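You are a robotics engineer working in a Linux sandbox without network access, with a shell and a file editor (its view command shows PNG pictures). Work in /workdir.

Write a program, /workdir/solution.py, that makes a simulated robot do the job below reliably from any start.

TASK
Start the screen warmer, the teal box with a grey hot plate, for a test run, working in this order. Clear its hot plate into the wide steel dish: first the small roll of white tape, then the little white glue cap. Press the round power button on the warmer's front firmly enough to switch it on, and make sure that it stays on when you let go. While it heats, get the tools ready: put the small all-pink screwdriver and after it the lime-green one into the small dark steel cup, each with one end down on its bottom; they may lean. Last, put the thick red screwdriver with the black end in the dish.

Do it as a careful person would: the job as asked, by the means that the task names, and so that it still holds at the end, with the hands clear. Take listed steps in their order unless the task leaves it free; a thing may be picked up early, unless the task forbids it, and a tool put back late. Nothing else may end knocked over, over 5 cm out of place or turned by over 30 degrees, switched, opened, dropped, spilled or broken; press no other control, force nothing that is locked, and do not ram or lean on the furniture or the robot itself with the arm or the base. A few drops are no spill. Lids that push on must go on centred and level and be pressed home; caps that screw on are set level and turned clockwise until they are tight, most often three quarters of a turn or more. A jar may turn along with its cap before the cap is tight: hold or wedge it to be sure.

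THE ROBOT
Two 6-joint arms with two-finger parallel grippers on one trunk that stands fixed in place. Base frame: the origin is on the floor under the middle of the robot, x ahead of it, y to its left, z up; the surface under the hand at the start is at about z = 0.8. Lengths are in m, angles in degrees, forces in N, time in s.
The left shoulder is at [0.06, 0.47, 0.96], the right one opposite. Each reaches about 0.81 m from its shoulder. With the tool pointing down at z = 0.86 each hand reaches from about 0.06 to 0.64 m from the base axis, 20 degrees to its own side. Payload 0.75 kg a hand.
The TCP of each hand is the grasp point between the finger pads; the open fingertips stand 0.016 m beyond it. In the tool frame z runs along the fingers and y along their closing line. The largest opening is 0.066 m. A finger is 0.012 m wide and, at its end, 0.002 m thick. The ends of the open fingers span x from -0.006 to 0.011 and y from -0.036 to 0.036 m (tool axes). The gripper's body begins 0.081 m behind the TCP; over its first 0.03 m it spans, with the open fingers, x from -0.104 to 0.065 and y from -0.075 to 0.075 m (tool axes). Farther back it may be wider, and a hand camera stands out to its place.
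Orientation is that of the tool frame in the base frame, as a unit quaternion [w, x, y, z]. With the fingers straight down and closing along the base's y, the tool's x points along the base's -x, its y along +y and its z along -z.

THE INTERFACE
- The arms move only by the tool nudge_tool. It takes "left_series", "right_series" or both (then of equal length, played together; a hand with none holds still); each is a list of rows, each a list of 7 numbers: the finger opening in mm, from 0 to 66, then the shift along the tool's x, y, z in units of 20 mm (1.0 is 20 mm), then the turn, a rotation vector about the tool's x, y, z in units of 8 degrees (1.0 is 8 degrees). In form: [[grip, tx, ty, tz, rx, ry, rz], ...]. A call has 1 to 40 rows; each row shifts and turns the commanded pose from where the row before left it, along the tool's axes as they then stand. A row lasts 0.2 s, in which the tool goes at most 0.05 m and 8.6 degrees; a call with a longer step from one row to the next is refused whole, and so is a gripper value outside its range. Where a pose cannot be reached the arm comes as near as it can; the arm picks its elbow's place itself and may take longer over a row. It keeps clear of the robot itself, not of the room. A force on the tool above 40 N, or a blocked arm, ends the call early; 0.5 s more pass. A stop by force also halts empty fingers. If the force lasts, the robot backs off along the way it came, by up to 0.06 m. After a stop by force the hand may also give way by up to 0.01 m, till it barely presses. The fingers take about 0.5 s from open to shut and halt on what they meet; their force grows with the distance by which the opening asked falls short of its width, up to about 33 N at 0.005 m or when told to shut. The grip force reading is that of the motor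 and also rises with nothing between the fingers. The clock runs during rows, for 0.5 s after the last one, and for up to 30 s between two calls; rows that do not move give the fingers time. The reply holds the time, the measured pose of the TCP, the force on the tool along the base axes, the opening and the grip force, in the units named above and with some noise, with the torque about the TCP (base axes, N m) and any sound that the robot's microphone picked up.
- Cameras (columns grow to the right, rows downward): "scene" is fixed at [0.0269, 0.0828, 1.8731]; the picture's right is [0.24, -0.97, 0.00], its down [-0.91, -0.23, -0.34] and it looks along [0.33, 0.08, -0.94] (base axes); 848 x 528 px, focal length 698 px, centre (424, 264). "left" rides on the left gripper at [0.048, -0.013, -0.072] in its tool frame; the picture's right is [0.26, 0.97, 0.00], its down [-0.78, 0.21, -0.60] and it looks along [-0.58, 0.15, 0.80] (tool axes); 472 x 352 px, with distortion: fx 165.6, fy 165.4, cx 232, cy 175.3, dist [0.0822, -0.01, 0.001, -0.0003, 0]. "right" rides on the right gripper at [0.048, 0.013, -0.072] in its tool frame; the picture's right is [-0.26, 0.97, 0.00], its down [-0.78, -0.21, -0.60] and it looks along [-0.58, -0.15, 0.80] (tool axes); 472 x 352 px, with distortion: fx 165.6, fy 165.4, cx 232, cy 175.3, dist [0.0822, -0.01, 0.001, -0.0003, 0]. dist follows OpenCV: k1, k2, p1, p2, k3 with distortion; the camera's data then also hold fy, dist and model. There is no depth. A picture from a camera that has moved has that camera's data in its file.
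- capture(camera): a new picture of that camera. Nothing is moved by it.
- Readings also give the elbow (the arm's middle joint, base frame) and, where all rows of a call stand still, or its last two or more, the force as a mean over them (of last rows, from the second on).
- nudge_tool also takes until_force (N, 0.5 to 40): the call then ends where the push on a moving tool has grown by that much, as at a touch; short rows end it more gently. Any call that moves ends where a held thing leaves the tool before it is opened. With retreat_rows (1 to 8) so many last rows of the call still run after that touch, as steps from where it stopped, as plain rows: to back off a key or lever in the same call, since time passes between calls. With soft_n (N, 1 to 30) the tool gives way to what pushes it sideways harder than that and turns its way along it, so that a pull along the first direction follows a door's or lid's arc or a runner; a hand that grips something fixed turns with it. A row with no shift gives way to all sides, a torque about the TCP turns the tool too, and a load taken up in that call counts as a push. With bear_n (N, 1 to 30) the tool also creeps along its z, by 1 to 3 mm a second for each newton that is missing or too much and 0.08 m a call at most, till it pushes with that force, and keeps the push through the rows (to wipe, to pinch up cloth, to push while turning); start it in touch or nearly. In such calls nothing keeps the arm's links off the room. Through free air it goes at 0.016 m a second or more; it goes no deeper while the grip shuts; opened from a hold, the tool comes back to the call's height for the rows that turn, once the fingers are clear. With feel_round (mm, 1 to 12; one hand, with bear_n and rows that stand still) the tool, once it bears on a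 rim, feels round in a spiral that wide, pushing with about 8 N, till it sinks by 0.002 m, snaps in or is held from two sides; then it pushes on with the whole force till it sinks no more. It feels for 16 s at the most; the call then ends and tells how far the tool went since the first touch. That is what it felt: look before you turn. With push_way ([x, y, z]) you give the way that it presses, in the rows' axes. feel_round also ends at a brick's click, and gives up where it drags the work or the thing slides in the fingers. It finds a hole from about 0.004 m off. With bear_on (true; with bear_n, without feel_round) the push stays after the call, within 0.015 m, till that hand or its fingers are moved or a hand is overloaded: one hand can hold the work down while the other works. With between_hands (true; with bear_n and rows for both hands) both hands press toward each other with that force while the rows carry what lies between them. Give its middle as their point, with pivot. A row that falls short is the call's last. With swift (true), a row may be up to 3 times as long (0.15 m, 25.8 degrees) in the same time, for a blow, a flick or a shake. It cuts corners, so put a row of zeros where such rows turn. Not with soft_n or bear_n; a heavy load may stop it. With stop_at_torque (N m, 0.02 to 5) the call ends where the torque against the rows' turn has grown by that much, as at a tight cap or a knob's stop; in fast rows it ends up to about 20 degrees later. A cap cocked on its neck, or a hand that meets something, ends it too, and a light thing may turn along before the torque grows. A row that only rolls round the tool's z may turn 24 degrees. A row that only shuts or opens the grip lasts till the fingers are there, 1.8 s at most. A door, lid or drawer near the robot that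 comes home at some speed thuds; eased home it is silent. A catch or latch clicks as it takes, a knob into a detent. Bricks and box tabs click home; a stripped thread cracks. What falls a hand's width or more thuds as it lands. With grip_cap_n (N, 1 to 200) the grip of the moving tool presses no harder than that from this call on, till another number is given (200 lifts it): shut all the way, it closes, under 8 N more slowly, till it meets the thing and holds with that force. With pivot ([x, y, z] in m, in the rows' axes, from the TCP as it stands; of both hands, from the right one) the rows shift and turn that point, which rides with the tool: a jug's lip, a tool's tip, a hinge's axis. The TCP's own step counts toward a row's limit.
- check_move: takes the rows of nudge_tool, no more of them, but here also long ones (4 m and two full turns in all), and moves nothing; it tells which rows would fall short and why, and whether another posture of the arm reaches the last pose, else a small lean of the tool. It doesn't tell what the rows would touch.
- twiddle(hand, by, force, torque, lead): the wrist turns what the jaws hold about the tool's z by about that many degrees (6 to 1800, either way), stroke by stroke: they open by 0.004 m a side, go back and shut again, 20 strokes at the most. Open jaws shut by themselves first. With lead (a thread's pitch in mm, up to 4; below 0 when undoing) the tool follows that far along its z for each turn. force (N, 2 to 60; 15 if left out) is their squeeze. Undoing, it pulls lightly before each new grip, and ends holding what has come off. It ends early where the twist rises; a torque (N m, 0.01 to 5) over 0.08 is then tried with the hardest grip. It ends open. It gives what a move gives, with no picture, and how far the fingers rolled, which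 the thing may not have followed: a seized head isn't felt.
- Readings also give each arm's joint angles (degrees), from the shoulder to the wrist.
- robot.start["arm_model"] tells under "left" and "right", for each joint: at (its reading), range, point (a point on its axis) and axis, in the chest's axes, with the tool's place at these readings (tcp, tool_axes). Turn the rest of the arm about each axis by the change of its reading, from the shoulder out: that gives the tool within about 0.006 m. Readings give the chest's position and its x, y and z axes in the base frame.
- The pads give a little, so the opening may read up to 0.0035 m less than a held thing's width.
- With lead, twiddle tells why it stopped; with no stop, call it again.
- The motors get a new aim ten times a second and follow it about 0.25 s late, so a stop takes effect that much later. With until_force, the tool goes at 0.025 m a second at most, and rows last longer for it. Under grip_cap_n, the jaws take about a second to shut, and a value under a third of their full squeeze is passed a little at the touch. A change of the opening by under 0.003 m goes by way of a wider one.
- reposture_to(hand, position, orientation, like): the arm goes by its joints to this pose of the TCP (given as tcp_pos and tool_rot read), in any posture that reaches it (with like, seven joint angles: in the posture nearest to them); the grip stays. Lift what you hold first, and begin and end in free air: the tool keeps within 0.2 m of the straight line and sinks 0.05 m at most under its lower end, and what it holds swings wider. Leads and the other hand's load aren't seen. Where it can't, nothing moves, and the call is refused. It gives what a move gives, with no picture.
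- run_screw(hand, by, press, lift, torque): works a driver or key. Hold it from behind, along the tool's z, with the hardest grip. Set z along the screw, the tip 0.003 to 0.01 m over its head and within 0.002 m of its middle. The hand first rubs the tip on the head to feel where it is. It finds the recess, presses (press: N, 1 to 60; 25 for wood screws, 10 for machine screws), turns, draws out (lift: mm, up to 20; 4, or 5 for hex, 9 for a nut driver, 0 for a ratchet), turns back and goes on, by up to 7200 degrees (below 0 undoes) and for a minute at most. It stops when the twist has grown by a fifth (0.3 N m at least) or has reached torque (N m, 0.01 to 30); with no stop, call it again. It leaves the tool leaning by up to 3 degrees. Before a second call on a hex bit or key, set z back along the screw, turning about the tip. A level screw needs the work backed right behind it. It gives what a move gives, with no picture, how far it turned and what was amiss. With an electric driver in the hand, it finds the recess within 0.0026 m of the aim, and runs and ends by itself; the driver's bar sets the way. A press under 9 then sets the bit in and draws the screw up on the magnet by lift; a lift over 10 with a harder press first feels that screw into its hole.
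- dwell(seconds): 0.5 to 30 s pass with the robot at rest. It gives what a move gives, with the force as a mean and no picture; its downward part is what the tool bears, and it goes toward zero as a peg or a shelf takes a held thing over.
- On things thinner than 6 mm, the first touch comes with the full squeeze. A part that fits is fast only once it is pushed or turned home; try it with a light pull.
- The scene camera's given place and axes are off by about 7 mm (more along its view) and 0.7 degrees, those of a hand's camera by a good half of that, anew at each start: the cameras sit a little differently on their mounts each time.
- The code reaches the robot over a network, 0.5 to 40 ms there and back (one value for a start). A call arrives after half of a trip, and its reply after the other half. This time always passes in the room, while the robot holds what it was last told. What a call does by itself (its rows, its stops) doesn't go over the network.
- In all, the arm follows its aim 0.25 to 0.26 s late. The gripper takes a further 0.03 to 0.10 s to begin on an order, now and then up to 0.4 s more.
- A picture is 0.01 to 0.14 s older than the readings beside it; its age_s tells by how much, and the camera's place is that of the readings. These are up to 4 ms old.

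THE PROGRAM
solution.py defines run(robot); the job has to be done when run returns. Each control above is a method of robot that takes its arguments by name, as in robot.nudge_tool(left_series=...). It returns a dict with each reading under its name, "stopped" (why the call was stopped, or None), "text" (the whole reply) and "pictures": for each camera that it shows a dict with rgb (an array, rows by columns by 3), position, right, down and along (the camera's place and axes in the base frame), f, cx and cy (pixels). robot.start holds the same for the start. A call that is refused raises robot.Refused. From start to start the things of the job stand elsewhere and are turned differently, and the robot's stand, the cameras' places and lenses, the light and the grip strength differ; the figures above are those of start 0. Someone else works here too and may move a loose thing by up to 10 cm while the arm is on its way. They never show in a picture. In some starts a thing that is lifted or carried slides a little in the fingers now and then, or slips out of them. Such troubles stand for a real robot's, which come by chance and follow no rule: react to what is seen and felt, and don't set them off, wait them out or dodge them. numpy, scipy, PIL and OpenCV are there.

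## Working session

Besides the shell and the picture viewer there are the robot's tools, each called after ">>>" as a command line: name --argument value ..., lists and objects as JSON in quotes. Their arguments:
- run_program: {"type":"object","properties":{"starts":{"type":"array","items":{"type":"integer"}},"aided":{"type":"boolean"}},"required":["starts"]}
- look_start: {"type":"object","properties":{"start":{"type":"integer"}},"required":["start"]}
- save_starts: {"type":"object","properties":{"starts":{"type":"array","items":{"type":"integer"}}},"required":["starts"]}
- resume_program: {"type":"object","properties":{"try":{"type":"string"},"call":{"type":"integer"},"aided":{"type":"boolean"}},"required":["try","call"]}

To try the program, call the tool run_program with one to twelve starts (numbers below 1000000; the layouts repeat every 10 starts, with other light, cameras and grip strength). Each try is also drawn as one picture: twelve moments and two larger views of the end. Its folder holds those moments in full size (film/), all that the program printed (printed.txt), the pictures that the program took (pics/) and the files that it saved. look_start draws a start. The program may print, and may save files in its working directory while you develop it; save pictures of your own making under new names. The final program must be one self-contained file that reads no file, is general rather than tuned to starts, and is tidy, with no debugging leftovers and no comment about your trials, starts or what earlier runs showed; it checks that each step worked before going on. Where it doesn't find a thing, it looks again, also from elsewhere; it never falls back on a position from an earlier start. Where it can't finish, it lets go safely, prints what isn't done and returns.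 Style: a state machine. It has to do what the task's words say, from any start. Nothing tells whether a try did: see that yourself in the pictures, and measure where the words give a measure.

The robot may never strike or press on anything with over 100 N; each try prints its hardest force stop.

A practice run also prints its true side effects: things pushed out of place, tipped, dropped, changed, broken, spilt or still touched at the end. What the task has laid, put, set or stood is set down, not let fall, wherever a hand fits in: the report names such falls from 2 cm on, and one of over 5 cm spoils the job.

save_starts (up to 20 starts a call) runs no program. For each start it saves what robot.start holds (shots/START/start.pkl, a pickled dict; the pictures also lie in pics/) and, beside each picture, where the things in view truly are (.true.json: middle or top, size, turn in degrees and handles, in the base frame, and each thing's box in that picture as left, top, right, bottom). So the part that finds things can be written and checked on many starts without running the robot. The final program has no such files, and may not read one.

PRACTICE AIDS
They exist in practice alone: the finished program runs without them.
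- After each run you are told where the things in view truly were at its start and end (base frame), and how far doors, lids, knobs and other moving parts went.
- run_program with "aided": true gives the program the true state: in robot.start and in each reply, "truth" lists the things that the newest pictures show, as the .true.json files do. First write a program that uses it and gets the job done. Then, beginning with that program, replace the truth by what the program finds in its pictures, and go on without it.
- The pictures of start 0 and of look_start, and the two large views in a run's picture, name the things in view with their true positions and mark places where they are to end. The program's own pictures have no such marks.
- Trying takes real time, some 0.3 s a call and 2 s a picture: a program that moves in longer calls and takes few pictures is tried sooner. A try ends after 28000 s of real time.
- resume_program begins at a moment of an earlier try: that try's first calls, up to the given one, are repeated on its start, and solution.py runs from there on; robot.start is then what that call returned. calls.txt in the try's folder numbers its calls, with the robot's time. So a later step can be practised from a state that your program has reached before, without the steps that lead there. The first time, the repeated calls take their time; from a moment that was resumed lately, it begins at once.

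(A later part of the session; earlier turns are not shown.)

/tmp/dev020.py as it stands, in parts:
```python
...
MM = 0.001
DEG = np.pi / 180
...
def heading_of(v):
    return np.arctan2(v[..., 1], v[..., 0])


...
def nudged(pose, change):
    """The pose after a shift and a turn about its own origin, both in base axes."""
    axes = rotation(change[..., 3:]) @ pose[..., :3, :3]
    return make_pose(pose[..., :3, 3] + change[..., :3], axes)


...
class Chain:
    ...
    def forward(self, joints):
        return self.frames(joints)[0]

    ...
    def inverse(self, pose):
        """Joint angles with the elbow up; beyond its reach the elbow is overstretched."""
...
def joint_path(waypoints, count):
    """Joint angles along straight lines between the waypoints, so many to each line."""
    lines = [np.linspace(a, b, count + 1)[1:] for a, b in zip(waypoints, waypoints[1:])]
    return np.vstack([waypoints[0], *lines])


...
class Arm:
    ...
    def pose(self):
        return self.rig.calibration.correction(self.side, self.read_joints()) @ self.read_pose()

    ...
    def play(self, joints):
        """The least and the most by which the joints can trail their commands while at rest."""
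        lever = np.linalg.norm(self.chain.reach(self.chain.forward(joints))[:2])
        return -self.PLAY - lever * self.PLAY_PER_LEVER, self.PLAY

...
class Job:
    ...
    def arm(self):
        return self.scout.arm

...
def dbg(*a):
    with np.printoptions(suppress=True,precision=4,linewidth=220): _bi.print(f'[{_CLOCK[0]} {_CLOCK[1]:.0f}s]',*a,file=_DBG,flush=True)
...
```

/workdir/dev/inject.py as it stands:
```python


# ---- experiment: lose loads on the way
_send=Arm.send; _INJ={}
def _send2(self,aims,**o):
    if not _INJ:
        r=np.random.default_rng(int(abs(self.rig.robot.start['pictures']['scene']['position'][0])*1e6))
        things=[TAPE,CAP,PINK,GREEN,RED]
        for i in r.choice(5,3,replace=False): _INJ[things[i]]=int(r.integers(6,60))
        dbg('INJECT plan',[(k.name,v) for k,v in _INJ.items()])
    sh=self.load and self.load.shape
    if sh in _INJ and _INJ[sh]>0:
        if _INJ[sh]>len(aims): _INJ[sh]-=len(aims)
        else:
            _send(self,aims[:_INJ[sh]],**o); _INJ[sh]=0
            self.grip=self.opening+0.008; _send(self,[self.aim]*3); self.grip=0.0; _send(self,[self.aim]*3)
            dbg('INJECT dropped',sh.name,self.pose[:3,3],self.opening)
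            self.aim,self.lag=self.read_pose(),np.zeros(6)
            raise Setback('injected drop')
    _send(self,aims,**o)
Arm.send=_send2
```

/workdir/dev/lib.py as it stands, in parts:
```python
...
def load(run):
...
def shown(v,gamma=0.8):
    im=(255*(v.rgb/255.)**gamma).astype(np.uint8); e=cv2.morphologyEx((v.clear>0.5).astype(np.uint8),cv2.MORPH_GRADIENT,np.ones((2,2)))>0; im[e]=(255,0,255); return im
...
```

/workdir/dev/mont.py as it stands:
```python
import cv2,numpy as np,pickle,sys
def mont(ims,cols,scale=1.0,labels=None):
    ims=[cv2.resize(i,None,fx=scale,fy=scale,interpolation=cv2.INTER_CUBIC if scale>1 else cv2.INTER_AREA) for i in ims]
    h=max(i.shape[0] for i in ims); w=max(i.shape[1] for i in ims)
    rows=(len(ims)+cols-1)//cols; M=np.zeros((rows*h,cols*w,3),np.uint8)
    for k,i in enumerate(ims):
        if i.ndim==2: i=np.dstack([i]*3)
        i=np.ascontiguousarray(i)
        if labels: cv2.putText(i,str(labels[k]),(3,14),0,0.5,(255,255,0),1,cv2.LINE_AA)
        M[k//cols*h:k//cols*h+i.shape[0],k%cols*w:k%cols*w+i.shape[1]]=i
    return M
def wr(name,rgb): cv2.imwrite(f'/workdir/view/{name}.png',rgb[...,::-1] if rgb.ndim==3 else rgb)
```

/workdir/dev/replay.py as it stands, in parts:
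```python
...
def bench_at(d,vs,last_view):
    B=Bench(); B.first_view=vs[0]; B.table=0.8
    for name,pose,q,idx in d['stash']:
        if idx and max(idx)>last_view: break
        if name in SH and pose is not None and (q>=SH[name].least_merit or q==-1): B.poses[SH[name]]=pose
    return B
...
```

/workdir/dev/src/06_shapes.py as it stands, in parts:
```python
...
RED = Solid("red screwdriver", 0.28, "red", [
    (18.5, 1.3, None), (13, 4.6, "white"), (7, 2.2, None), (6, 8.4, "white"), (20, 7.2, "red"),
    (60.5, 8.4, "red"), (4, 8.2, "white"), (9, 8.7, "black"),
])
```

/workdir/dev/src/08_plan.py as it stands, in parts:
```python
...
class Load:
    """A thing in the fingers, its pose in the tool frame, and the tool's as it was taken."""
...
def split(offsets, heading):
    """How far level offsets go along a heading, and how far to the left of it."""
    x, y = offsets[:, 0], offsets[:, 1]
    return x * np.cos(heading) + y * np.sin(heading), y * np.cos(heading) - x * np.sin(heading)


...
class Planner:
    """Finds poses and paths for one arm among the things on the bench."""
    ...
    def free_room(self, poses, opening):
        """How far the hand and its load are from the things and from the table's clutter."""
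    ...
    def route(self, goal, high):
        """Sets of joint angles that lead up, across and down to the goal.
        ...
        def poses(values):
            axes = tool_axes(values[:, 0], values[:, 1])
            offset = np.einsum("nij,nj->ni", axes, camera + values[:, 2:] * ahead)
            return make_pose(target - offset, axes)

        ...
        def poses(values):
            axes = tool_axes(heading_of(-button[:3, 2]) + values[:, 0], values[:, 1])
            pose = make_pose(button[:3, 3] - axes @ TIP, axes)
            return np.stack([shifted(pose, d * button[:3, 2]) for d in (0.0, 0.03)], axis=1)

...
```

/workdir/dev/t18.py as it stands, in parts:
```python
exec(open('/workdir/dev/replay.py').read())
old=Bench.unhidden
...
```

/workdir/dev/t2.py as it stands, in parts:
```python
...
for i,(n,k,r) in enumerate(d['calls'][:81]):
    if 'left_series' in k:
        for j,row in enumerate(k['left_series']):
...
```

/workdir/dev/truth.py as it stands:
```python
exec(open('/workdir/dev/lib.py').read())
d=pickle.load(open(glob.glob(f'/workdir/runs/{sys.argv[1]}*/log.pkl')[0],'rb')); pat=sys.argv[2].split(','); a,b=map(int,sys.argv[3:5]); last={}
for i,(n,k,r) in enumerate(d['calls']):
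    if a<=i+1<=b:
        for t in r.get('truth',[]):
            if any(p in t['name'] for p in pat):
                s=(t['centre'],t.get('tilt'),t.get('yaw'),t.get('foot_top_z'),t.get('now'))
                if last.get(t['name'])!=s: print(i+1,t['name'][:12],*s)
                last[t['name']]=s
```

```bash
cd /workdir; python3 dev/ends.py 023; for r in 270 271 273 275 276; do echo == $r; grep -E 'INJECT|STOPPED' runs/023_start$r/dbg.txt | cut -c1-140; done
```

```text
023_start270 71:tape*[16,-23,-116] 143:cap*[0,0,-30] 288:green*[-198,26,-863] 350:green[0,2,33]
     tape r22 z0.821 cap r32 z0.825 pink r13 z0.843 green r258 z0.058 red r204 z0.808 | moved dish 2 cup 0 warmer 0
023_start271 109:cap*[-14,23,-144] 253:green*[-1,-2,-83] 322:red*[11,-56,-177] 355:pink[65,-112,-26] 355:cup[56,-71,7] 355:green[55,-91,-29] 369:red*[4,-9,-12]
     tape r22 z0.821 cap r36 z0.819 pink r33 z0.817 green r36 z0.817 red r27 z0.835 | moved dish 1 cup 93 warmer 1
023_start273 120:cap*[-25,-2,-75] 299:green*[-2,-3,-70] 369:red*[7,-12,-48] 396:red[-3,-3,32] 398:red[-5,-193,72] 401:red[123,96,-17] 404:red[2,-1,-20] 405:red[-1,1,-19] 406:red[-1,0,-14] 408:red[0,0,-4]
     tape r19 z0.821 cap r39 z0.819 pink r14 z0.843 green r15 z0.846 red r34 z0.839 | moved dish 0 cup 0 warmer 0
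023_start275 103:cap*[-43,12,-137] 251:pink*[-3,-7,-23] 345:tape[1,35,0] 345:red*[44,-24,-80]
     tape r46 z0.821 cap r40 z0.819 pink r11 z0.842 green r17 z0.847 red r28 z0.835 | moved dish 0 cup 1 warmer 0
023_start276 65:tape*[-7,28,-98] 147:cap*[1,0,-67] 257:green*[-2,-3,-127] 342:red*[-3,1,-14]
     tape r26 z0.821 cap r24 z0.825 pink r14 z0.842 green r16 z0.846 red r17 z0.835 | moved dish 0 cup 0 warmer 0
== 270
[0 0s] INJECT plan [('lime-green screwdriver', 52), ('glue cap', 6), ('tape roll', 15)]
[1 1s] STOPPED nudge_tool stopped in row 3 (right hand): the force on the tool passed its limit at 40 N (the readings are from after the sto
[72 186s] INJECT dropped tape roll [0.5181 0.4221 0.9351] 0.0006
[144 337s] INJECT dropped glue cap [0.3541 0.5862 0.9348] 0.0
[175 399s] STOPPED nudge_tool stopped in row 3 (left hand): the force on the tool passed its limit at 40 N (the readings are from after the 
[289 648s] INJECT dropped lime-green screwdriver [0.2589 0.1567 0.8924] 0.0
== 271
[0 0s] INJECT plan [('red screwdriver', 16), ('glue cap', 19), ('lime-green screwdriver', 13)]
[110 270s] INJECT dropped glue cap [0.4611 0.4915 0.9572] 0.0
[254 579s] INJECT dropped lime-green screwdriver [0.351  0.2102 0.9022] 0.0
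[323 704s] INJECT dropped red screwdriver [0.4706 0.1623 0.9923] 0.0
== 273
[0 0s] INJECT plan [('glue cap', 12), ('lime-green screwdriver', 20), ('red screwdriver', 17)]
[121 297s] INJECT dropped glue cap [0.3915 0.5693 0.9709] 0.0
[300 715s] INJECT dropped lime-green screwdriver [0.3281 0.1989 0.8993] 0.0
[370 855s] INJECT dropped red screwdriver [0.5023 0.105  0.8672] 0.0
== 275
[0 0s] INJECT plan [('red screwdriver', 37), ('pink screwdriver', 55), ('glue cap', 27)]
[104 270s] INJECT dropped glue cap [0.5221 0.3757 0.9495] 0.0
[252 570s] INJECT dropped pink screwdriver [0.3472 0.1254 0.8978] 0.0
[346 776s] INJECT dropped red screwdriver [0.5538 0.0316 0.9258] 0.0
== 276
[0 0s] INJECT plan [('lime-green screwdriver', 14), ('glue cap', 56), ('tape roll', 28)]
[66 178s] INJECT dropped tape roll [0.5109 0.0449 0.9145] 0.0
[148 360s] INJECT dropped glue cap [ 0.5683 -0.0085  0.8996] 0.0
[258 612s] INJECT dropped lime-green screwdriver [0.3486 0.2155 0.9471] 0.0
```

View /workdir/runs/023_start271/film.png

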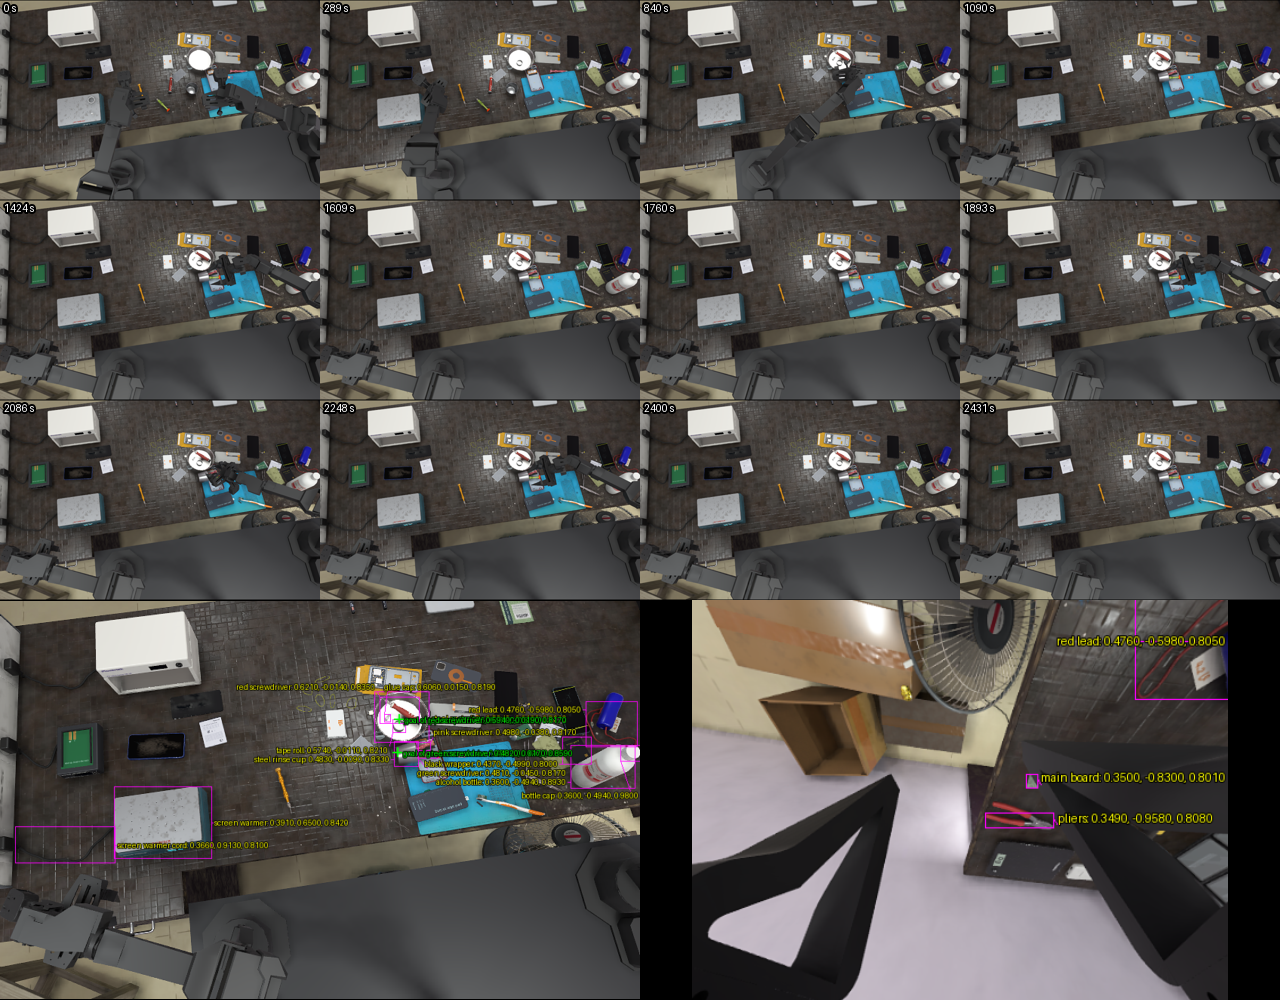

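```bash
cd /workdir && awk -F'[][ ]' '$2>=323 && $2<=358' runs/023_start271/dbg.txt | grep -v -E 'gone| 0.0 None' | cut -c1-175; python3 dev/truth.py 023_start271 'red screw,green screw,pink screw,rinse' 318 357
```

```text
[323 704s] INJECT dropped red screwdriver [0.4706 0.1623 0.9923] 0.0
[323 704s] SETBACK injected drop
[323 704s] ===== RECOVER red screwdriver
[328 712s] ===== NEXT red screwdriver
[329 712s] ===== FIND red screwdriver
[329 712s] viewpoint left 0.01 [0.4616 0.1968 0.9261] [-0.0593 -0.3466 -0.9362]
[330 716s] moved left [0.4616 0.1968 0.9261] [ 0.2633 -0.1647 -0.8159 -0.1447  0.0187 -0.1703]
[333 719s] viewpoint left 0.01 [0.4242 0.1499 0.9363] [ 0.3567 -0.0045 -0.9342]
[334 723s] moved left [0.4242 0.1499 0.9363] [ 0.1012 -0.4881  1.1155 -0.0261 -0.438  -0.3581]
[336 723s] match red screwdriver on None 0.44 (array([0.4764, 0.1061, 0.8096]), array([-0.99, -0.14,  0.02])) [103, 104, 105]
[336 723s] propped red screwdriver 0.42 [0.4789 0.1081 0.8117] [-0.9825 -0.1831 -0.0329]
[336 723s] viewpoint left 0.04 [0.5271 0.1758 0.8973] [-0.3134 -0.5609 -0.7663]
[337 730s] moved left [0.5271 0.1758 0.8973] [-0.4184  0.7272 -2.5027 -0.1227  0.3725 -0.242 ]
[338 730s] viewpoint left 0.0 [0.4432 0.1271 0.9313] [ 0.2364 -0.2665 -0.9344]
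[339 735s] moved left [0.4432 0.1271 0.9313] [ 1.3234 -0.4475  0.9019 -0.2645 -0.1388  0.4601]
[341 735s] match red screwdriver on None 0.48 (array([0.4764, 0.106 , 0.8084]), array([-0.99, -0.16, -0.03])) [104, 106, 107, 108]
[341 735s] propped red screwdriver 0.45 [0.4787 0.1081 0.8123] [-0.9793 -0.1889 -0.0721]
[341 735s] ===== PICK red screwdriver
[341 735s] plans [1.38 1.72 7.62 7.42]
[341 735s] grasp [-6.6531 94.7899  3.3229] place [ -21.8947  -42.4015 -129.0764  103.9508   51.1159]
[342 764s] moved left [0.4852 0.1113 0.8744] [-1.5872  0.2198 -1.8254  0.0209  0.126  -0.5017]
[345 768s]   step [ 0.7809 -1.4303  2.0677] [ 23.6 -17.3   0.4]
[346 768s] follow red screwdriver 0.49 [ 0.5531 -0.6957 -0.0898] 109
[347 770s]   step [-1.0248  0.4115 -1.1303] [ 3.5 -1.9  6. ]
[348 770s] follow red screwdriver 0.48 [ 0.1364  0.1071 -0.1093] 110
[349 772s]   step [0.1557 0.1614 0.0989] [ 3.2 -2.8  4.9]
[350 774s]   touch [ 0.0203  0.2332 -0.0106] [ 3.8 -2.4  5. ]
[352 776s] gripped 0.0141 0.016800000000000002 26.7
[353 778s] ===== CARRY red screwdriver
[354 778s] load red screwdriver 0.24 0.27 [0.2551 0.3997] [ 32.2582  -0.7585  15.6726  -0.1924 -41.1756  -0.5285] 111
[354 778s] viewpoint left 0.01 [0.5104 0.042  0.9134] [ 0.1178 -0.5712 -0.8123]
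[356 788s] moved left [0.5104 0.042  0.9134] [ 0.3212 -1.1946  1.1406 -0.2553 -0.4047 -0.4538]
[358 788s] follow steel dish 0.65 [ 0.0063 -0.0752  0.0314] 112
[358 788s] ===== PUT red screwdriver
[358 788s] replan 0.93 [ -22.6907  -43.7259 -129.4456  107.2212   51.9601]
318 pink screwdr [0.432, 0.076, 0.843] 139 25.0 [0.799, 0.886] None
318 steel rinse  [0.426, 0.063, 0.826] 0 59.0 [0.8, 0.852] None
318 green screwd [0.425, 0.048, 0.846] 140 -109.0 [0.8, 0.892] None
318 red screwdri [0.499, 0.163, 0.809] 90 -104.0 [0.796, 0.821] None
319 red screwdri [0.499, 0.164, 0.839] 91 -104.0 [0.827, 0.852] None
321 red screwdri [0.472, 0.165, 0.986] 89 -85.0 [0.973, 0.999] None
322 green screwd [0.425, 0.047, 0.846] 140 -108.0 [0.8, 0.892] None
322 red screwdri [0.483, 0.109, 0.809] 91 -80.0 [0.799, 0.82] None
352 red screwdri [0.483, 0.109, 0.809] 91 -81.0 [0.798, 0.82] None
353 pink screwdr [0.433, 0.074, 0.843] 139 24.0 [0.799, 0.886] None
353 steel rinse  [0.427, 0.062, 0.826] 0 58.0 [0.8, 0.852] None
353 green screwd [0.426, 0.046, 0.846] 140 -109.0 [0.8, 0.892] None
353 red screwdri [0.482, 0.109, 0.84] 91 -81.0 [0.829, 0.851] None
355 pink screwdr [0.498, -0.038, 0.817] 86 -166.0 [0.805, 0.829] None
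355 steel rinse  [0.483, -0.009, 0.833] 84 4.0 [0.788, 0.877] None
355 green screwd [0.481, -0.045, 0.817] 88 176.0 [0.809, 0.825] None
355 red screwdri [0.507, 0.038, 0.903] 53 -170.0 [0.856, 0.95] None
356 red screwdri [0.51, 0.037, 0.907] 50 -159.0 [0.859, 0.955] None
```

```bash
cd /workdir && echo 270; awk -F'[][ ]' '$2>=168 && $2<=177 || $2>=283 && $2<=290' runs/023_start270/dbg.txt | grep -v -E 'gone| 0.0 None' | cut -c1-175; echo 273; grep -B12 -A22 'button is not' runs/023_start273/dbg.txt | grep -v -E 'gone| 0.0 None|match|in place' | cut -c1-175
```

```text
270
[168 382s] gripped 0.0117 0.0126 12.4
[169 384s] ===== CARRY glue cap
[169 384s] viewpoint left 0.01 [0.5093 0.0459 0.9139] [ 0.1294 -0.5697 -0.8116]
[170 391s] moved left [0.5093 0.0459 0.9139] [-3.7002 -5.4646 15.8812 -2.9525  0.549  -0.3104]
[172 391s] follow steel dish 0.65 [-0.3828 -0.0831 -0.1322] 57
[172 391s] ===== PUT glue cap
[172 391s] replan 2.05 [-33.3143  -1.1509 -39.0946   0.       0.    ]
[173 398s] moved left [ 0.5603 -0.0145  0.8882] [ 1.025  -0.5965  7.4153 -0.4792 -0.9664  0.1771]
[175 399s] STOPPED nudge_tool stopped in row 3 (left hand): the force on the tool passed its limit at 40 N (the readings are from after the stop); the commanded pose is now th
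[175 399s] SETBACK the left arm stopped in row 3 (left hand): the force on the tool passed its limit at 40 N (the readings are from after the stop); the commanded pose is now 
[175 399s] ===== RECOVER glue cap
[177 403s] ===== CARRY glue cap
[177 403s] viewpoint left 0.01 [0.5089 0.0458 0.9138] [ 0.1294 -0.5697 -0.8116]
[284 643s] moved left [0.2567 0.1609 0.8781] [-1.9856  3.1125 -5.4613  0.9676  0.4676  0.4537]
[286 643s] follow steel cup 0.55 [-1.0684 -2.337   0.6688] 91
[286 643s] ===== PUT lime-green screwdriver
[286 643s] replan 0.61 [  17.2123    7.8212 -125.0234   34.658     2.8576]
[288 647s] SOUND ['heard: thud, thud']
[289 648s] INJECT dropped lime-green screwdriver [0.2589 0.1567 0.8924] 0.0
[289 648s] SETBACK injected drop
[289 648s] ===== RECOVER lime-green screwdriver
273
[426 1003s] CHECK missing []
[426 1003s] CHECK missing []
[426 1003s] CHECK missing []
[426 1003s] viewpoint left 0.05 [0.2761 0.69   0.9316] [ 0.431  -0.5092 -0.745 ]
[427 1012s] moved right [ 0.1615 -0.6876  1.08  ] [-2.8273 -7.169   5.1543 -0.6051  2.0142 -0.6057]
[428 1017s] moved left [0.2761 0.69   0.9316] [-10.0356  10.5598   4.7765   1.8327  -1.4985   2.7781]
[429 1017s] viewpoint left 0.08 [0.2853 0.768  0.8871] [ 0.6996 -0.1413 -0.7004]
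[430 1020s] moved left [0.2853 0.768  0.8871] [-2.0624  2.8453  0.4303  1.2247  0.6586  0.1316]
[431 1020s] button 0.3862544731631738 [0.3187 0.5784 0.8384] [140, 141]
[431 1020s] SETBACK the power button is not to be seen
[431 1020s] ===== RECOVER red screwdriver
[436 1027s] ===== NEXT red screwdriver
[436 1027s] ===== REVIEW red screwdriver
[436 1027s] viewpoint left 0.02 [0.3776 0.1337 0.9126] [-0.125  -0.2426 -0.962 ]
[437 1035s] moved left [0.3776 0.1337 0.9126] [ -4.1957  11.8073 -38.7929   2.4059   6.1518  -1.002 ]
[438 1035s] viewpoint left 0.08 [0.3401 0.1206 0.9467] [ 0.3423 -0.0752 -0.9366]
[439 1040s] moved left [0.3401 0.1206 0.9467] [-2.0185 -1.6453  0.3338 -0.8681  0.7256 -0.4703]
[441 1040s] CHECK missing []
[441 1040s] CHECK missing []
[441 1040s] CHECK missing []
[441 1040s] viewpoint left 0.03 [0.2786 0.6484 0.9165] [ 0.6679 -0.1031 -0.737 ]
[442 1049s] moved left [0.2786 0.6484 0.9165] [ 1.7694  2.424   8.1711  3.5     2.8339 -0.3523]
[443 1049s] viewpoint left 0.12 [0.2763 0.596  0.9066] [ 0.7117 -0.0677 -0.6992]
[444 1051s] moved left [0.2763 0.596  0.9066] [ 0.2608  1.1955 -1.3466 -0.2985  0.8391  0.261 ]
[445 1051s] button 0.7021145976232303 [0.3176 0.5695 0.838 ] [145, 146]
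[445 1051s] display [ 30.  137.  223.  228.7] 146
```

```bash
cd /workdir && cat > dev/t19.py <<'E'
exec(open('/workdir/dev/replay.py').read())
d,vs,rig=load('023_start271')
B=bench_at(d,vs,111)
for s,p in B.poses.items(): print(s.name,p[:3,3],p[:3,2].round(2))
v=vs[111]; rig.readings=v.readings; arm=rig.arms['left']
world=[p for n,p,q,i in d['stash'] if q==-2 and i==[111]][0]
arm.load=Load(RED,np.linalg.inv(arm.pose)@world,arm.pose); del B.poses[RED]
P=Planner(arm,B)
print('tool',arm.pose.round(3))
rig.readings=d['calls'][355][2]; goal=arm.pose; rig.readings=v.readings
W=P.route(goal,False); poses=arm.chain.forward(joint_path([arm.joints,*W],16))
room=P.free_room(poses,arm.opening)
for p,r in list(zip(poses,room))[::3]: print(p[:3,3].round(3),p[:3,2].round(2),round(heading_of(p[:3,0])/DEG),round(r*1000))
for c in (354,355): print(d['calls'][c][0],len(d['calls'][c][1].get('left_series',[])),d['calls'][c][2]['text'][:200].replace('\n',' | '))
wr('m',mont([shown(vs[i]) for i in (109,110,111,112)],4,labels=[109,110,111,112]))
E
python3 dev/t19.py; grep -h ' moved ' runs/02[0-3]*/dbg.txt | python3 -c "
import sys,re,numpy as np
E=np.array([[float(x) for x in re.findall(r'-?\d+\.\d*(?:e-?\d+)?',l.split('moved')[1])] for l in sys.stdin])
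for k,n in ((3,'x'),(4,'y'),(5,'z')): print(n,np.percentile(E[:,k],[0,0.1,1,50,99,99.9,100]).round(1))
print(len(E))"; grep -A14 'INJECT dropped glue' runs/023_start276/dbg.txt | grep -v -E 'gone|viewpoint|moved' | cut -c1-150
```

```text
screen warmer [0.3923 0.6478 0.8438] [-0.  0.  1.]
steel dish [ 0.5959 -0.0204  0.8202] [0. 0. 1.]
steel cup [0.4281 0.0618 0.8258] [0. 0. 1.]
pink screwdriver [0.4362 0.0776 0.8465] [0.34 0.54 0.77]
lime-green screwdriver [0.4263 0.0442 0.849 ] [-0.36 -0.55  0.75]
red screwdriver [0.4771 0.1054 0.8079] [-0.98 -0.18  0.  ]
tape roll [ 0.576  -0.0127  0.8211] [0. 0. 1.]
glue cap [0.606  0.0136 0.8209] [ 0.69 -0.7  -0.21]
tool [[ 0.98   0.179 -0.082  0.48 ]
 [ 0.174 -0.982 -0.07   0.107]
 [-0.094  0.055 -0.994  0.849]
 [ 0.     0.     0.     1.   ]]
[0.481 0.107 0.849] [-0.08 -0.07 -0.99] 10 -1
[0.481 0.107 0.849] [-0.08 -0.07 -0.99] 10 -1
[0.48  0.107 0.849] [-0.08 -0.07 -0.99] 10 -1
[0.48  0.107 0.849] [-0.08 -0.07 -0.99] 10 -1
[0.48  0.107 0.849] [-0.08 -0.07 -0.99] 10 -1
[0.48  0.107 0.849] [-0.08 -0.07 -0.99] 10 -1
[0.482 0.097 0.854] [-0.07 -0.14 -0.99] 43 -4
[0.486 0.082 0.863] [-0.04 -0.25 -0.97] 94 1
[0.491 0.069 0.875] [-0.01 -0.35 -0.94] 146 1
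[0.497 0.058 0.888] [ 0.03 -0.44 -0.9 ] -165 22
[0.505 0.048 0.902] [ 0.08 -0.52 -0.85] -117 34
[0.51  0.043 0.912] [ 0.12 -0.57 -0.82] -78 36
[0.51  0.043 0.912] [ 0.12 -0.57 -0.82] -78 36
[0.51  0.043 0.912] [ 0.12 -0.57 -0.82] -78 36
[0.51  0.043 0.912] [ 0.12 -0.57 -0.82] -78 36
[0.51  0.043 0.912] [ 0.12 -0.57 -0.82] -78 36
[0.51  0.043 0.912] [ 0.12 -0.57 -0.82] -78 36
nudge_tool 40 clock: 787.0 | left_tcp_pos: [0.5045, 0.0447, 0.9051] | left_tool_rot: [-0.146, -0.655, 0.701, -0.241] | left_force: [18.3, -14.2, -2.7] | left_wrist_torque: [0.26, 0.2, -0.25] | left_opening: 0.0141 | left_grip_
nudge_tool 4 clock: 788.4 | left_tcp_pos: [0.5073, 0.0438, 0.909] | left_tool_rot: [0.175, 0.73, -0.617, 0.235] | left_force: [15.5, -11.4, -4.9] | left_wrist_torque: [-0.02, 0.12, -0.04] | left_opening: 0.0141 | left_grip_fo
x [-11.9 -10.5  -5.9  -0.2   5.2  10.3  15.9]
y [-26.4 -19.5  -8.2  -0.    6.3  11.   12.9]
z [-44.6 -34.4  -9.5  -0.   10.6  15.3  18.5]
2779
[148 360s] INJECT dropped glue cap [ 0.5683 -0.0085  0.8996] 0.0
[148 360s] SETBACK injected drop
[148 360s] ===== RECOVER glue cap
[153 368s] ===== NEXT glue cap
[154 368s] ===== FIND glue cap
[162 388s] match glue cap on steel dish 0.47 (array([ 0.5747, -0.0158,  0.8249]), array([0., 0., 1.])) [54, 55, 56]
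[162 388s] ===== CHECK glue cap
```

View /workdir/view/m.png

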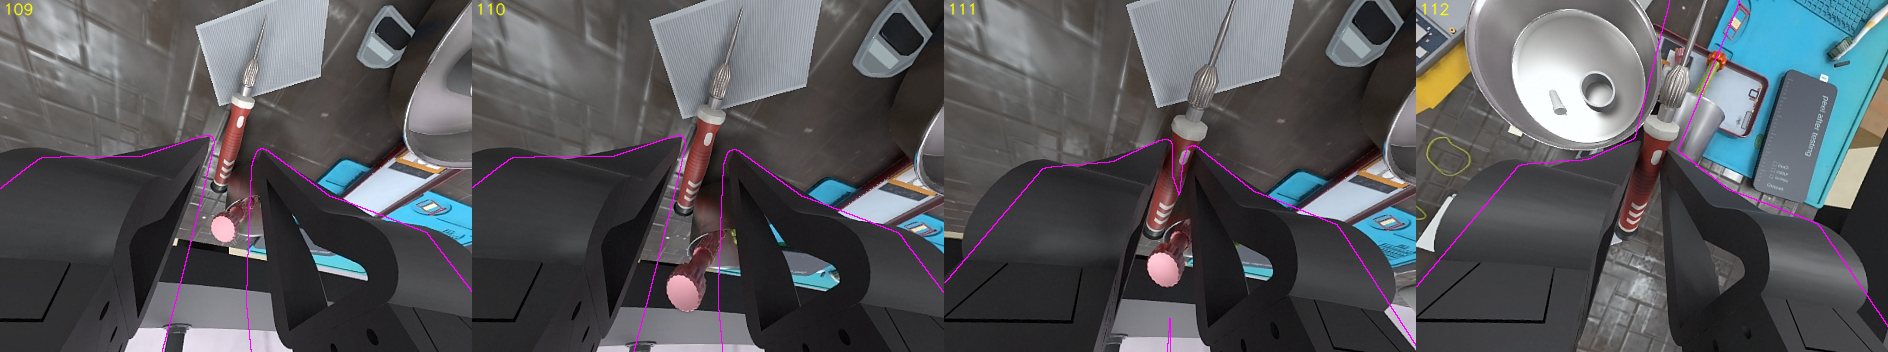

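```bash
cd /workdir
python3 - <<'E'
import glob,re,numpy as np
for f in sorted(glob.glob('/workdir/runs/02[0-3]*/dbg.txt')):
    L=[l for l in open(f)]; st=''; prev=''
    for l in L:
        if '=====' in l: st=l.split('=====')[1].strip()[:14]
        if ' moved ' in l:
            E=np.array([float(x) for x in re.findall(r'-?\d+\.\d*(?:e-?\d+)?',l.split('moved')[1])])
            if np.linalg.norm(E[3:6])>22: print(f.split('/')[-2],l[:l.index(']')+1],st,l.split()[3],E[:3].round(2),E[3:].round(),'| prev',prev)
            prev=(l.split()[3],E[:3].round(2),E[3:6].round())
E
sed -n 108,192p dev/src/02_geom.py
```

```text
023_start271 [459 1062s] REVIEW red scr right [0.35 0.06 0.9 ] [ -0.  -4. -26.  -2.   3.   0.] | prev ('right', array([ 0.6 , -0.88,  0.92]), array([ 1., -2.,  5.]))
023_start271 [521 1212s] REVIEW red scr right [0.35 0.06 0.9 ] [ -2.  -6. -29.  -3.   2.  -0.] | prev ('right', array([ 0.65, -0.83,  0.93]), array([ 1., -6., 11.]))
023_start271 [536 1256s] REVIEW red scr right [ 0.43 -0.07  0.91] [  5. -11. -22.  -2.   2.  -1.] | prev ('right', array([ 0.16, -0.69,  1.08]), array([ 4.,  2., 11.]))
023_start271 [597 1413s] REVIEW red scr right [0.35 0.06 0.9 ] [ -0.  -7. -32.  -3.   3.  -0.] | prev ('right', array([ 0.61, -0.87,  0.92]), array([ 1., -0.,  3.]))
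023_start271 [661 1572s] REVIEW red scr right [0.35 0.06 0.9 ] [  2.  -7. -35.  -4.   4.   0.] | prev ('right', array([ 0.65, -0.83,  0.93]), array([-1., -5.,  9.]))
023_start271 [725 1731s] REVIEW red scr right [0.35 0.06 0.9 ] [  0.  -7. -32.  -3.   4.  -0.] | prev ('right', array([ 0.65, -0.83,  0.93]), array([-1., -5.,  6.]))
023_start271 [787 1883s] REVIEW red scr right [0.35 0.06 0.9 ] [  4.  -6. -29.  -3.   3.   0.] | prev ('right', array([ 0.49, -0.7 ,  0.91]), array([ 3., -2.,  5.]))
023_start271 [835 2010s] REVIEW red scr right [ 0.61 -0.78  0.92] [-12. -20.  -3.  -1.   1.  -1.] | prev ('left', array([0.16, 0.69, 1.08]), array([2., 0., 4.]))
023_start271 [853 2060s] REVIEW red scr right [0.35 0.06 0.9 ] [  0.  -7. -34.  -4.   3.   0.] | prev ('right', array([ 0.62, -0.84,  0.88]), array([ 3., -8., 15.]))
023_start271 [902 2189s] REVIEW red scr right [ 0.62 -0.78  0.91] [-11. -22.   1.  -1.   1.  -1.] | prev ('left', array([0.16, 0.69, 1.08]), array([-1., -2.,  4.]))
023_start271 [920 2237s] REVIEW red scr right [0.35 0.06 0.9 ] [  4. -14. -45.  -6.   4.   1.] | prev ('right', array([ 0.51, -0.93,  0.88]), array([ 0., -5., 13.]))
023_start271 [935 2282s] REVIEW red scr right [ 0.43 -0.07  0.91] [ 16. -19. -24.  -2.   2.  -1.] | prev ('right', array([ 0.16, -0.69,  1.08]), array([ 6.,  5., 12.]))
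023_start271 [979 2394s] REVIEW red scr right [ 0.62 -0.72  0.89] [-11. -26.  -7.  -1.   3.  -1.] | prev ('left', array([0.16, 0.69, 1.08]), array([-1., -1.,  4.]))
023_start273 [437 1035s] REVIEW red scr left [0.38 0.13 0.91] [ -4.  12. -39.   2.   6.  -1.] | prev ('left', array([0.29, 0.77, 0.89]), array([-2.,  3.,  0.]))
        covariance = 0.3 * covariance + 0.7 * steps.T @ steps / len(steps)
        best, mean = elite[0], elite.mean(axis=0)
    return best, scores.max()


class Chain:
    """Kinematics of one arm: waist, shoulder, elbow and a spherical wrist."""

    def __init__(self, model, chest):
        self.used = [i for i, (low, high) in enumerate(model["range"]) if high > low]
        self.limits = np.take(model["range"], self.used, axis=0) * DEG
        self.axes = unit(np.take(model["axis"], self.used, axis=0)) @ chest[:3, :3].T
        self.points = carry(chest, np.take(model["point"], self.used, axis=0))
        axes = Rotation.from_matrix(np.transpose(model["tool_axes"])).as_matrix()
        self.tool = chest @ make_pose(model["tcp"], axes)
        self.tool, self.axes, self.points = self.frames(-self.angles(model["at"]))
        self.shoulder = self.points[1]
        self.ahead = np.cross(self.axes[1], UP)
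        links = np.diff(self.points[[1, 2, 4]], axis=0)
        self.link_lengths = np.linalg.norm(links, axis=1)
        self.link_pitches = np.arctan2(links @ self.ahead, links[:, 2])
        # The stretched elbow and the straight wrist count as limits too.
        self.limits[[2, 4], 0] = self.link_pitches[0] - self.link_pitches[1], 0

    def angles(self, reading):
        return np.take(reading, self.used) * DEG

    def frames(self, joints):
        """The tool's pose, and each joint's axis and a point on it."""
        link = np.broadcast_to(np.eye(4), joints.shape[:-1] + (4, 4))
        axes, points = [], []
        for i, (axis, point) in enumerate(zip(self.axes, self.points)):
            axes.append(link[..., :3, :3] @ axis)
            points.append(link[..., :3, :3] @ point + link[..., :3, 3])
            turn = rotation(joints[..., i, None] * axis)
            link = link @ make_pose(point - turn @ point, turn)
        return link @ self.tool, np.stack(axes, axis=-2), np.stack(points, axis=-2)

    def forward(self, joints):
        return self.frames(joints)[0]

    def reach(self, pose):
        """The line from the shoulder to the wrist."""
        return carry(pose @ np.linalg.inv(self.tool), self.points[4:5])[..., 0, :] - self.shoulder

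    def drawn_in(self, pose, bend):
        """The pose, brought nearer on its level until the elbow has at least this bend."""
        reach, (a, b) = self.reach(pose), self.link_lengths
        most = np.sqrt(a * a + b * b + 2 * a * b * np.cos(bend) - reach[..., 2] ** 2)
        excess = np.maximum(np.linalg.norm(reach[..., :2], axis=-1) - most, 0)
        return shifted(pose, -excess[..., None] * level(heading_of(reach)))

    def bend(self, joints):
        return joints[..., 2] - self.limits[2, 0]

    def inverse(self, pose):
        """Joint angles with the elbow up; beyond its reach the elbow is overstretched."""
        motion, reach = pose @ np.linalg.inv(self.tool), self.reach(pose)
        a, b = self.link_lengths
        cosine = (np.sum(reach**2, axis=-1) - a * a - b * b) / (2 * a * b)
        bend = np.arccos(np.clip(cosine, -1, 1))
        pitch = np.arctan2(np.linalg.norm(reach[..., :2], axis=-1), reach[..., 2])
        arm = [
            wrapped(heading_of(reach) - heading_of(self.ahead)) * self.axes[0, 2],
            pitch - np.arctan2(b * np.sin(bend), a + b * np.cos(bend)) - self.link_pitches[0],
            bend + self.limits[2, 0] - 2 * np.maximum(cosine - 1, 0),
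        ]
        turned = np.eye(3)
        for angle, axis in zip(arm, self.axes):
            turned = turned @ rotation(angle[..., None] * axis)
        basis = np.column_stack([*self.axes[3:5], np.cross(*self.axes[3:5])])
        m = basis.T @ np.swapaxes(turned, -1, -2) @ motion[..., :3, :3] @ basis
        hand = [
            np.arctan2(m[..., 1, 0], -m[..., 2, 0]),
            np.arccos(np.clip(m[..., 0, 0], -1, 1)),
            np.arctan2(m[..., 0, 1], m[..., 0, 2]) * np.sign(self.axes[3] @ self.axes[5]),
        ]
        return np.stack(arm + hand, axis=-1)

    def margin(self, joints):
        """How far the joints keep off their limits; the singular ones count a third."""
        below = (joints - self.limits[:, 0]) / (1, 1, 3, 1, 3, 1)
        return np.minimum(below, self.limits[:, 1] - joints).min(axis=-1)
```

```bash
cd /workdir && python3 - <<'E'
import pickle,numpy as np
np.set_printoptions(suppress=True,precision=3,linewidth=200)
for run,side,cs in (('023_start273','left',(436,437,438)),('023_start271','right',(919,920,921,922)),('023_start271','right',(978,979,980))):
    d=pickle.load(open(f'runs/{run}/log.pkl','rb'))
    for c in cs:
        n,k,r=d['calls'][c-1]
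        rows=np.array(k.get(side+'_series',np.zeros((0,7))))
        print(run,c,n,len(rows),r.get('clock'),r.get(side+'_tcp_pos'),r.get(side+'_joint angles'),'last steps mm',(np.linalg.norm(rows[-6:,1:4],axis=1)*20).round(),'deg',(np.linalg.norm(rows[-6:,4:],axis=1)*8).round(1))
    print()
d=pickle.load(open(f'runs/023_start273/log.pkl','rb')); print([k for k in d['calls'][437][2]]); print(d['calls'][436][2]['text'][-600:])
E
```

```text
023_start273 436 nudge_tool 9 1027.2 [0.2755, 0.7576, 0.9339] [-76.4, 6.4, 0.0, 119.7, 50.7, 66.6, -113.9] last steps mm [7. 7. 7. 4. 2. 0.] deg [0.1 0.1 0.1 0.1 0.  0. ]
023_start273 437 nudge_tool 34 1034.7 [0.378, 0.1297, 0.9484] [42.1, 17.7, 0.0, 88.9, 12.5, 65.4, -79.6] last steps mm [29. 35. 34. 22. 10.  0.] deg [2.1 0.6 0.4 0.2 0.1 0. ]
023_start273 438 capture 0 None None None last steps mm [] deg []

023_start271 919 nudge_tool 40 2232.3 [0.5715, -0.2246, 1.0261] [30.3, 31.8, 0.0, 52.9, -13.7, 78.3, -27.8] last steps mm [19. 19. 19. 19. 19. 19.] deg [6.7 6.7 6.7 6.7 6.7 6.7]
023_start271 920 nudge_tool 23 2237.4 [0.3453, 0.0675, 0.9448] [73.9, 45.8, 0.0, 50.1, -40.7, 73.7, -93.9] last steps mm [25. 39. 39. 26. 12.  0.] deg [2.7 0.4 0.  0.1 0.1 0. ]
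023_start271 921 capture 0 None None None last steps mm [] deg []
023_start271 922 nudge_tool 40 2246.2 [0.4338, -0.0267, 0.9768] [40.0, 31.2, 0.0, 68.4, 34.5, 61.7, 90.9] last steps mm [4. 5. 5. 5. 5. 5.] deg [6.6 6.6 6.6 6.6 6.6 6.6]

023_start271 978 nudge_tool 0 2387.4 [0.158, -0.6896, 1.0712] [-69.0, -20.4, 0.0, 108.8, 3.7, 94.7, -7.0] last steps mm [] deg []
023_start271 979 nudge_tool 32 2394.4 [0.6277, -0.699, 0.8947] [-11.4, 47.9, 0.0, 54.3, -37.6, 66.7, -97.3] last steps mm [38. 38. 38. 25. 11.  0.] deg [0.5 0.1 0.1 0.1 0.1 0. ]
023_start271 980 capture 0 None None None last steps mm [] deg []

['stopped', 'text', 'taken', 'truth']
ing: 0.0659
left_grip_force: 0.1
left_joint angles: [42.1, 17.7, 0.0, 88.9, 12.5, 65.4, -79.6]
left_elbow: [0.1701, 0.371, 1.2279]
right_tcp_pos: [0.1661, -0.6756, 1.0771]
right_tool_rot: [0.017, 0.521, 0.853, 0.022]
right_force: [2.6, -3.9, 0.2]
right_wrist_torque: [-0.06, -0.1, -0.03]
right_opening: 0.0659
right_grip_force: 0.0
right_joint angles: [-65.4, -24.3, 0.0, 110.7, 3.2, 93.3, -2.4]
right_elbow: [0.031, -0.407, 1.258]
left joints allow a turn about the tool's z of: [90.0, -250.0]
chest position: [0.0001, -0.0001, 0.9598]
chest axes: [[1.0, 0.0, 0.0], [0.0, 1.0, 0.0], [0.0, 0.0, 1.0]]
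```

```bash
cd /workdir && cat dev/lag.py; python3 dev/lag.py 023_start273 426 440 2>&1 | cut -c1-190
```

```text
exec(open('/workdir/dev/lib.py').read())
def trace(run):
    d,vs,rig=load(run); rig.readings=d['start']; aim={s:rig.arms[s].read_pose() for s in SIDES}; out=[]
    for i,(n,k,r) in enumerate(d['calls']):
        rig.readings=r
        for s in SIDES:
            rows=k.get(s+'_series')
            if rows is None: continue
            path=[aim[s]]
            for row in rows:
                path.append(path[-1]@make_pose(np.array(row[1:4])*0.02,rotation(np.array(row[4:])*8*DEG)))
            a=rig.arms[s]; aim[s]=a.read_pose() if r['stopped'] else path[-1]
            out.append(dict(i=i+1,side=s,t=r['clock'],qc=a.chain.inverse(np.array(path)),q=a.chain.inverse(a.read_pose()),qr=a.read_joints(),aim=aim[s],read=a.read_pose(),F=a.reading('force'),stopped=r['stopped'],n=len(rows),truth=r.get('truth')))
    return d,vs,rig,out
if __name__=='__main__':
    d,vs,rig,out=trace(sys.argv[1]); a,b=map(int,sys.argv[2:4]); prev={}
    for o in out:
        s=o['side']
        if a<=o['i']<=b and s in prev:
            np.set_printoptions(precision=2,formatter={'float':lambda x:f'{x:6.2f}'})
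            print(o['i'],s[0],f"{o['t']:.1f}",'dcmd',(o['qc'][-1]-o['qc'][0])[[0,1,2,4]]/DEG,'dq',(o['q']-prev[s]['q'])[[0,1,2,4]]/DEG,'lag',(o['qc'][-1]-o['q'])/DEG,'dz',round((o['aim']-o['read'])[2,3]*1e3,1))
        prev[s]=o
427 r 1011.8 dcmd [-109.59 -70.57  55.41  29.59] dq [-110.00 -70.50  57.41  28.26] lag [  0.38  -0.85  -0.65  -0.98   0.78   0.33] dz 6.7
428 l 1016.7 dcmd [  3.64  30.02   5.96 -12.15] dq [  4.31  29.08   5.55 -11.53] lag [ -0.11  -0.51   0.01  -0.49  -0.01   0.60] dz 1.6
430 l 1020.0 dcmd [-10.26   4.20   6.20 -22.56] dq [-10.22   4.09   6.35 -22.26] lag [ -0.14  -0.40  -0.14  -0.72  -0.31   0.62] dz 1.1
433 l 1022.6 dcmd [  0.03  -0.80  -0.38   0.17] dq [  0.04   0.17   0.02  -0.03] lag [ -0.16  -1.37  -0.53  -0.85  -0.11   0.87] dz 8.3
434 l 1023.7 dcmd [ -0.00   0.00   0.00   0.00] dq [  0.02  -0.01  -0.01   0.00] lag [ -0.18  -1.36  -0.52  -0.85  -0.11   0.84] dz 8.2
435 l 1024.8 dcmd [ -1.23  -2.73  -0.99   2.15] dq [ -1.10  -1.62  -0.59   1.82] lag [ -0.30  -2.47  -0.92  -0.89   0.22   0.80] dz 16.5
436 l 1027.2 dcmd [ -0.27  -5.11  -2.50   4.45] dq [ -0.30  -5.22  -2.33   4.17] lag [ -0.26  -2.35  -1.10  -0.76   0.50   0.74] dz 17.3
437 l 1034.7 dcmd [118.42  13.96 -29.53  -1.42] dq [118.46  11.18 -30.66  -1.31] lag [ -0.31   0.43   0.04   0.29   0.40  -0.70] dz -3.7
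439 l 1039.6 dcmd [ 16.11  -6.49  11.45  -8.24] dq [ 15.98  -6.47  11.54  -8.13] lag [ -0.18   0.41  -0.05   0.60   0.29  -0.59] dz -3.5
```

```bash
cd /workdir && cat > /tmp/a.py <<'E'
exec(open('/workdir/dev/lib.py').read())
d,vs,rig=load('023_start273'); a=rig.arms['left']
rig.readings=d['calls'][435][2]; q0=a.chain.inverse(a.pose); print('start',q0/DEG,'play',np.array(a.play(q0))/DEG)
rig.readings=d['calls'][436][2]; q1=a.chain.inverse(a.pose)
e=np.array([ -4.1957,11.8073,-38.7929,2.4059,6.1518,-1.002 ])*([MM]*3+[DEG]*3)
g=a.chain.inverse(nudged(a.pose,e)); print('goal',g/DEG,'\nerr',(g-q1)/DEG,'\noffsets',a.offsets/DEG)
print(np.array(d['calls'][436][1]['left_series']).round(1)[:8])
E
python3 /tmp/a.py; sed -n 1,60p dev/src/04_calib.py | grep -n -A14 'def correction'; grep -n -A14 'def correction' dev/src/04_calib.py; awk -F'[][ ]' '$2>=431 && $2<=437' runs/023_start273/dbg.txt | cut -c1-160
```

```text
start [ -76.5984    6.6801  119.1132   52.3321   65.2748 -114.829 ] play [[-0.08   -1.3123 -0.37   -0.07   -0.15   -0.17  ]
 [ 0.08    0.3     0.37    0.07    0.15    0.17  ]]
goal [ 40.0496  22.1901  89.3969  16.9192  65.7874 -83.8718] 
err [-1.8159  4.3343  0.9414  2.5876  1.8256 -3.3142] 
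offsets [-0.1918  0.2687 -0.5807  1.7514 -1.3939 -0.9123]
[[66.  -0.4  0.1 -0.4 -0.  -0.  -0. ]
 [66.  -0.8  0.  -0.9 -0.  -0.  -0. ]
 [66.  -1.2 -0.1 -1.4 -0.   0.  -0. ]
 [66.  -1.1 -0.3 -0.7  0.1  0.1  0.1]
 [66.  -0.6 -0.3  1.2  0.5  0.2  0.3]
 [66.  -0.9 -0.4  0.8  0.4  0.2  0.4]
 [66.  -1.  -0.4  0.8  0.4  0.2  0.4]
 [66.  -1.  -0.4  0.8  0.3  0.2  0.4]]
90:    def correction(self, side, joints, values=None):
91-        """The motion that takes whatever rides on a hand from its read to its true place."""
92-        values = self.values if values is None else values
93-        true, read = self.chains[side].forward(joints + [values[self.JOINTS[side]], np.zeros(6)])
94-        return true @ np.linalg.inv(read)
95-
96-    def camera_pose(self, view, values=None):
97-        values = self.values if values is None else values
98-        seat = values[self.MOUNT[view.camera]]
99-        pose = view.read_pose @ make_pose(seat[:3], rotation(seat[3:]))
100-        if view.camera in SIDES:
101-            pose = self.correction(view.camera, view.joints, values) @ pose
102-        return pose
103-
104-    def fit(self, views, bounds):
[431 1020s] button 0.3862544731631738 [0.3187 0.5784 0.8384] [140, 141]
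[431 1020s] SETBACK the power button is not to be seen
[431 1020s] ===== RECOVER red screwdriver
[436 1027s] ===== NEXT red screwdriver
[436 1027s] ===== REVIEW red screwdriver
[436 1027s] viewpoint left 0.02 [0.3776 0.1337 0.9126] [-0.125  -0.2426 -0.962 ]
[437 1035s] moved left [0.3776 0.1337 0.9126] [ -4.1957  11.8073 -38.7929   2.4059   6.1518  -1.002 ]
```

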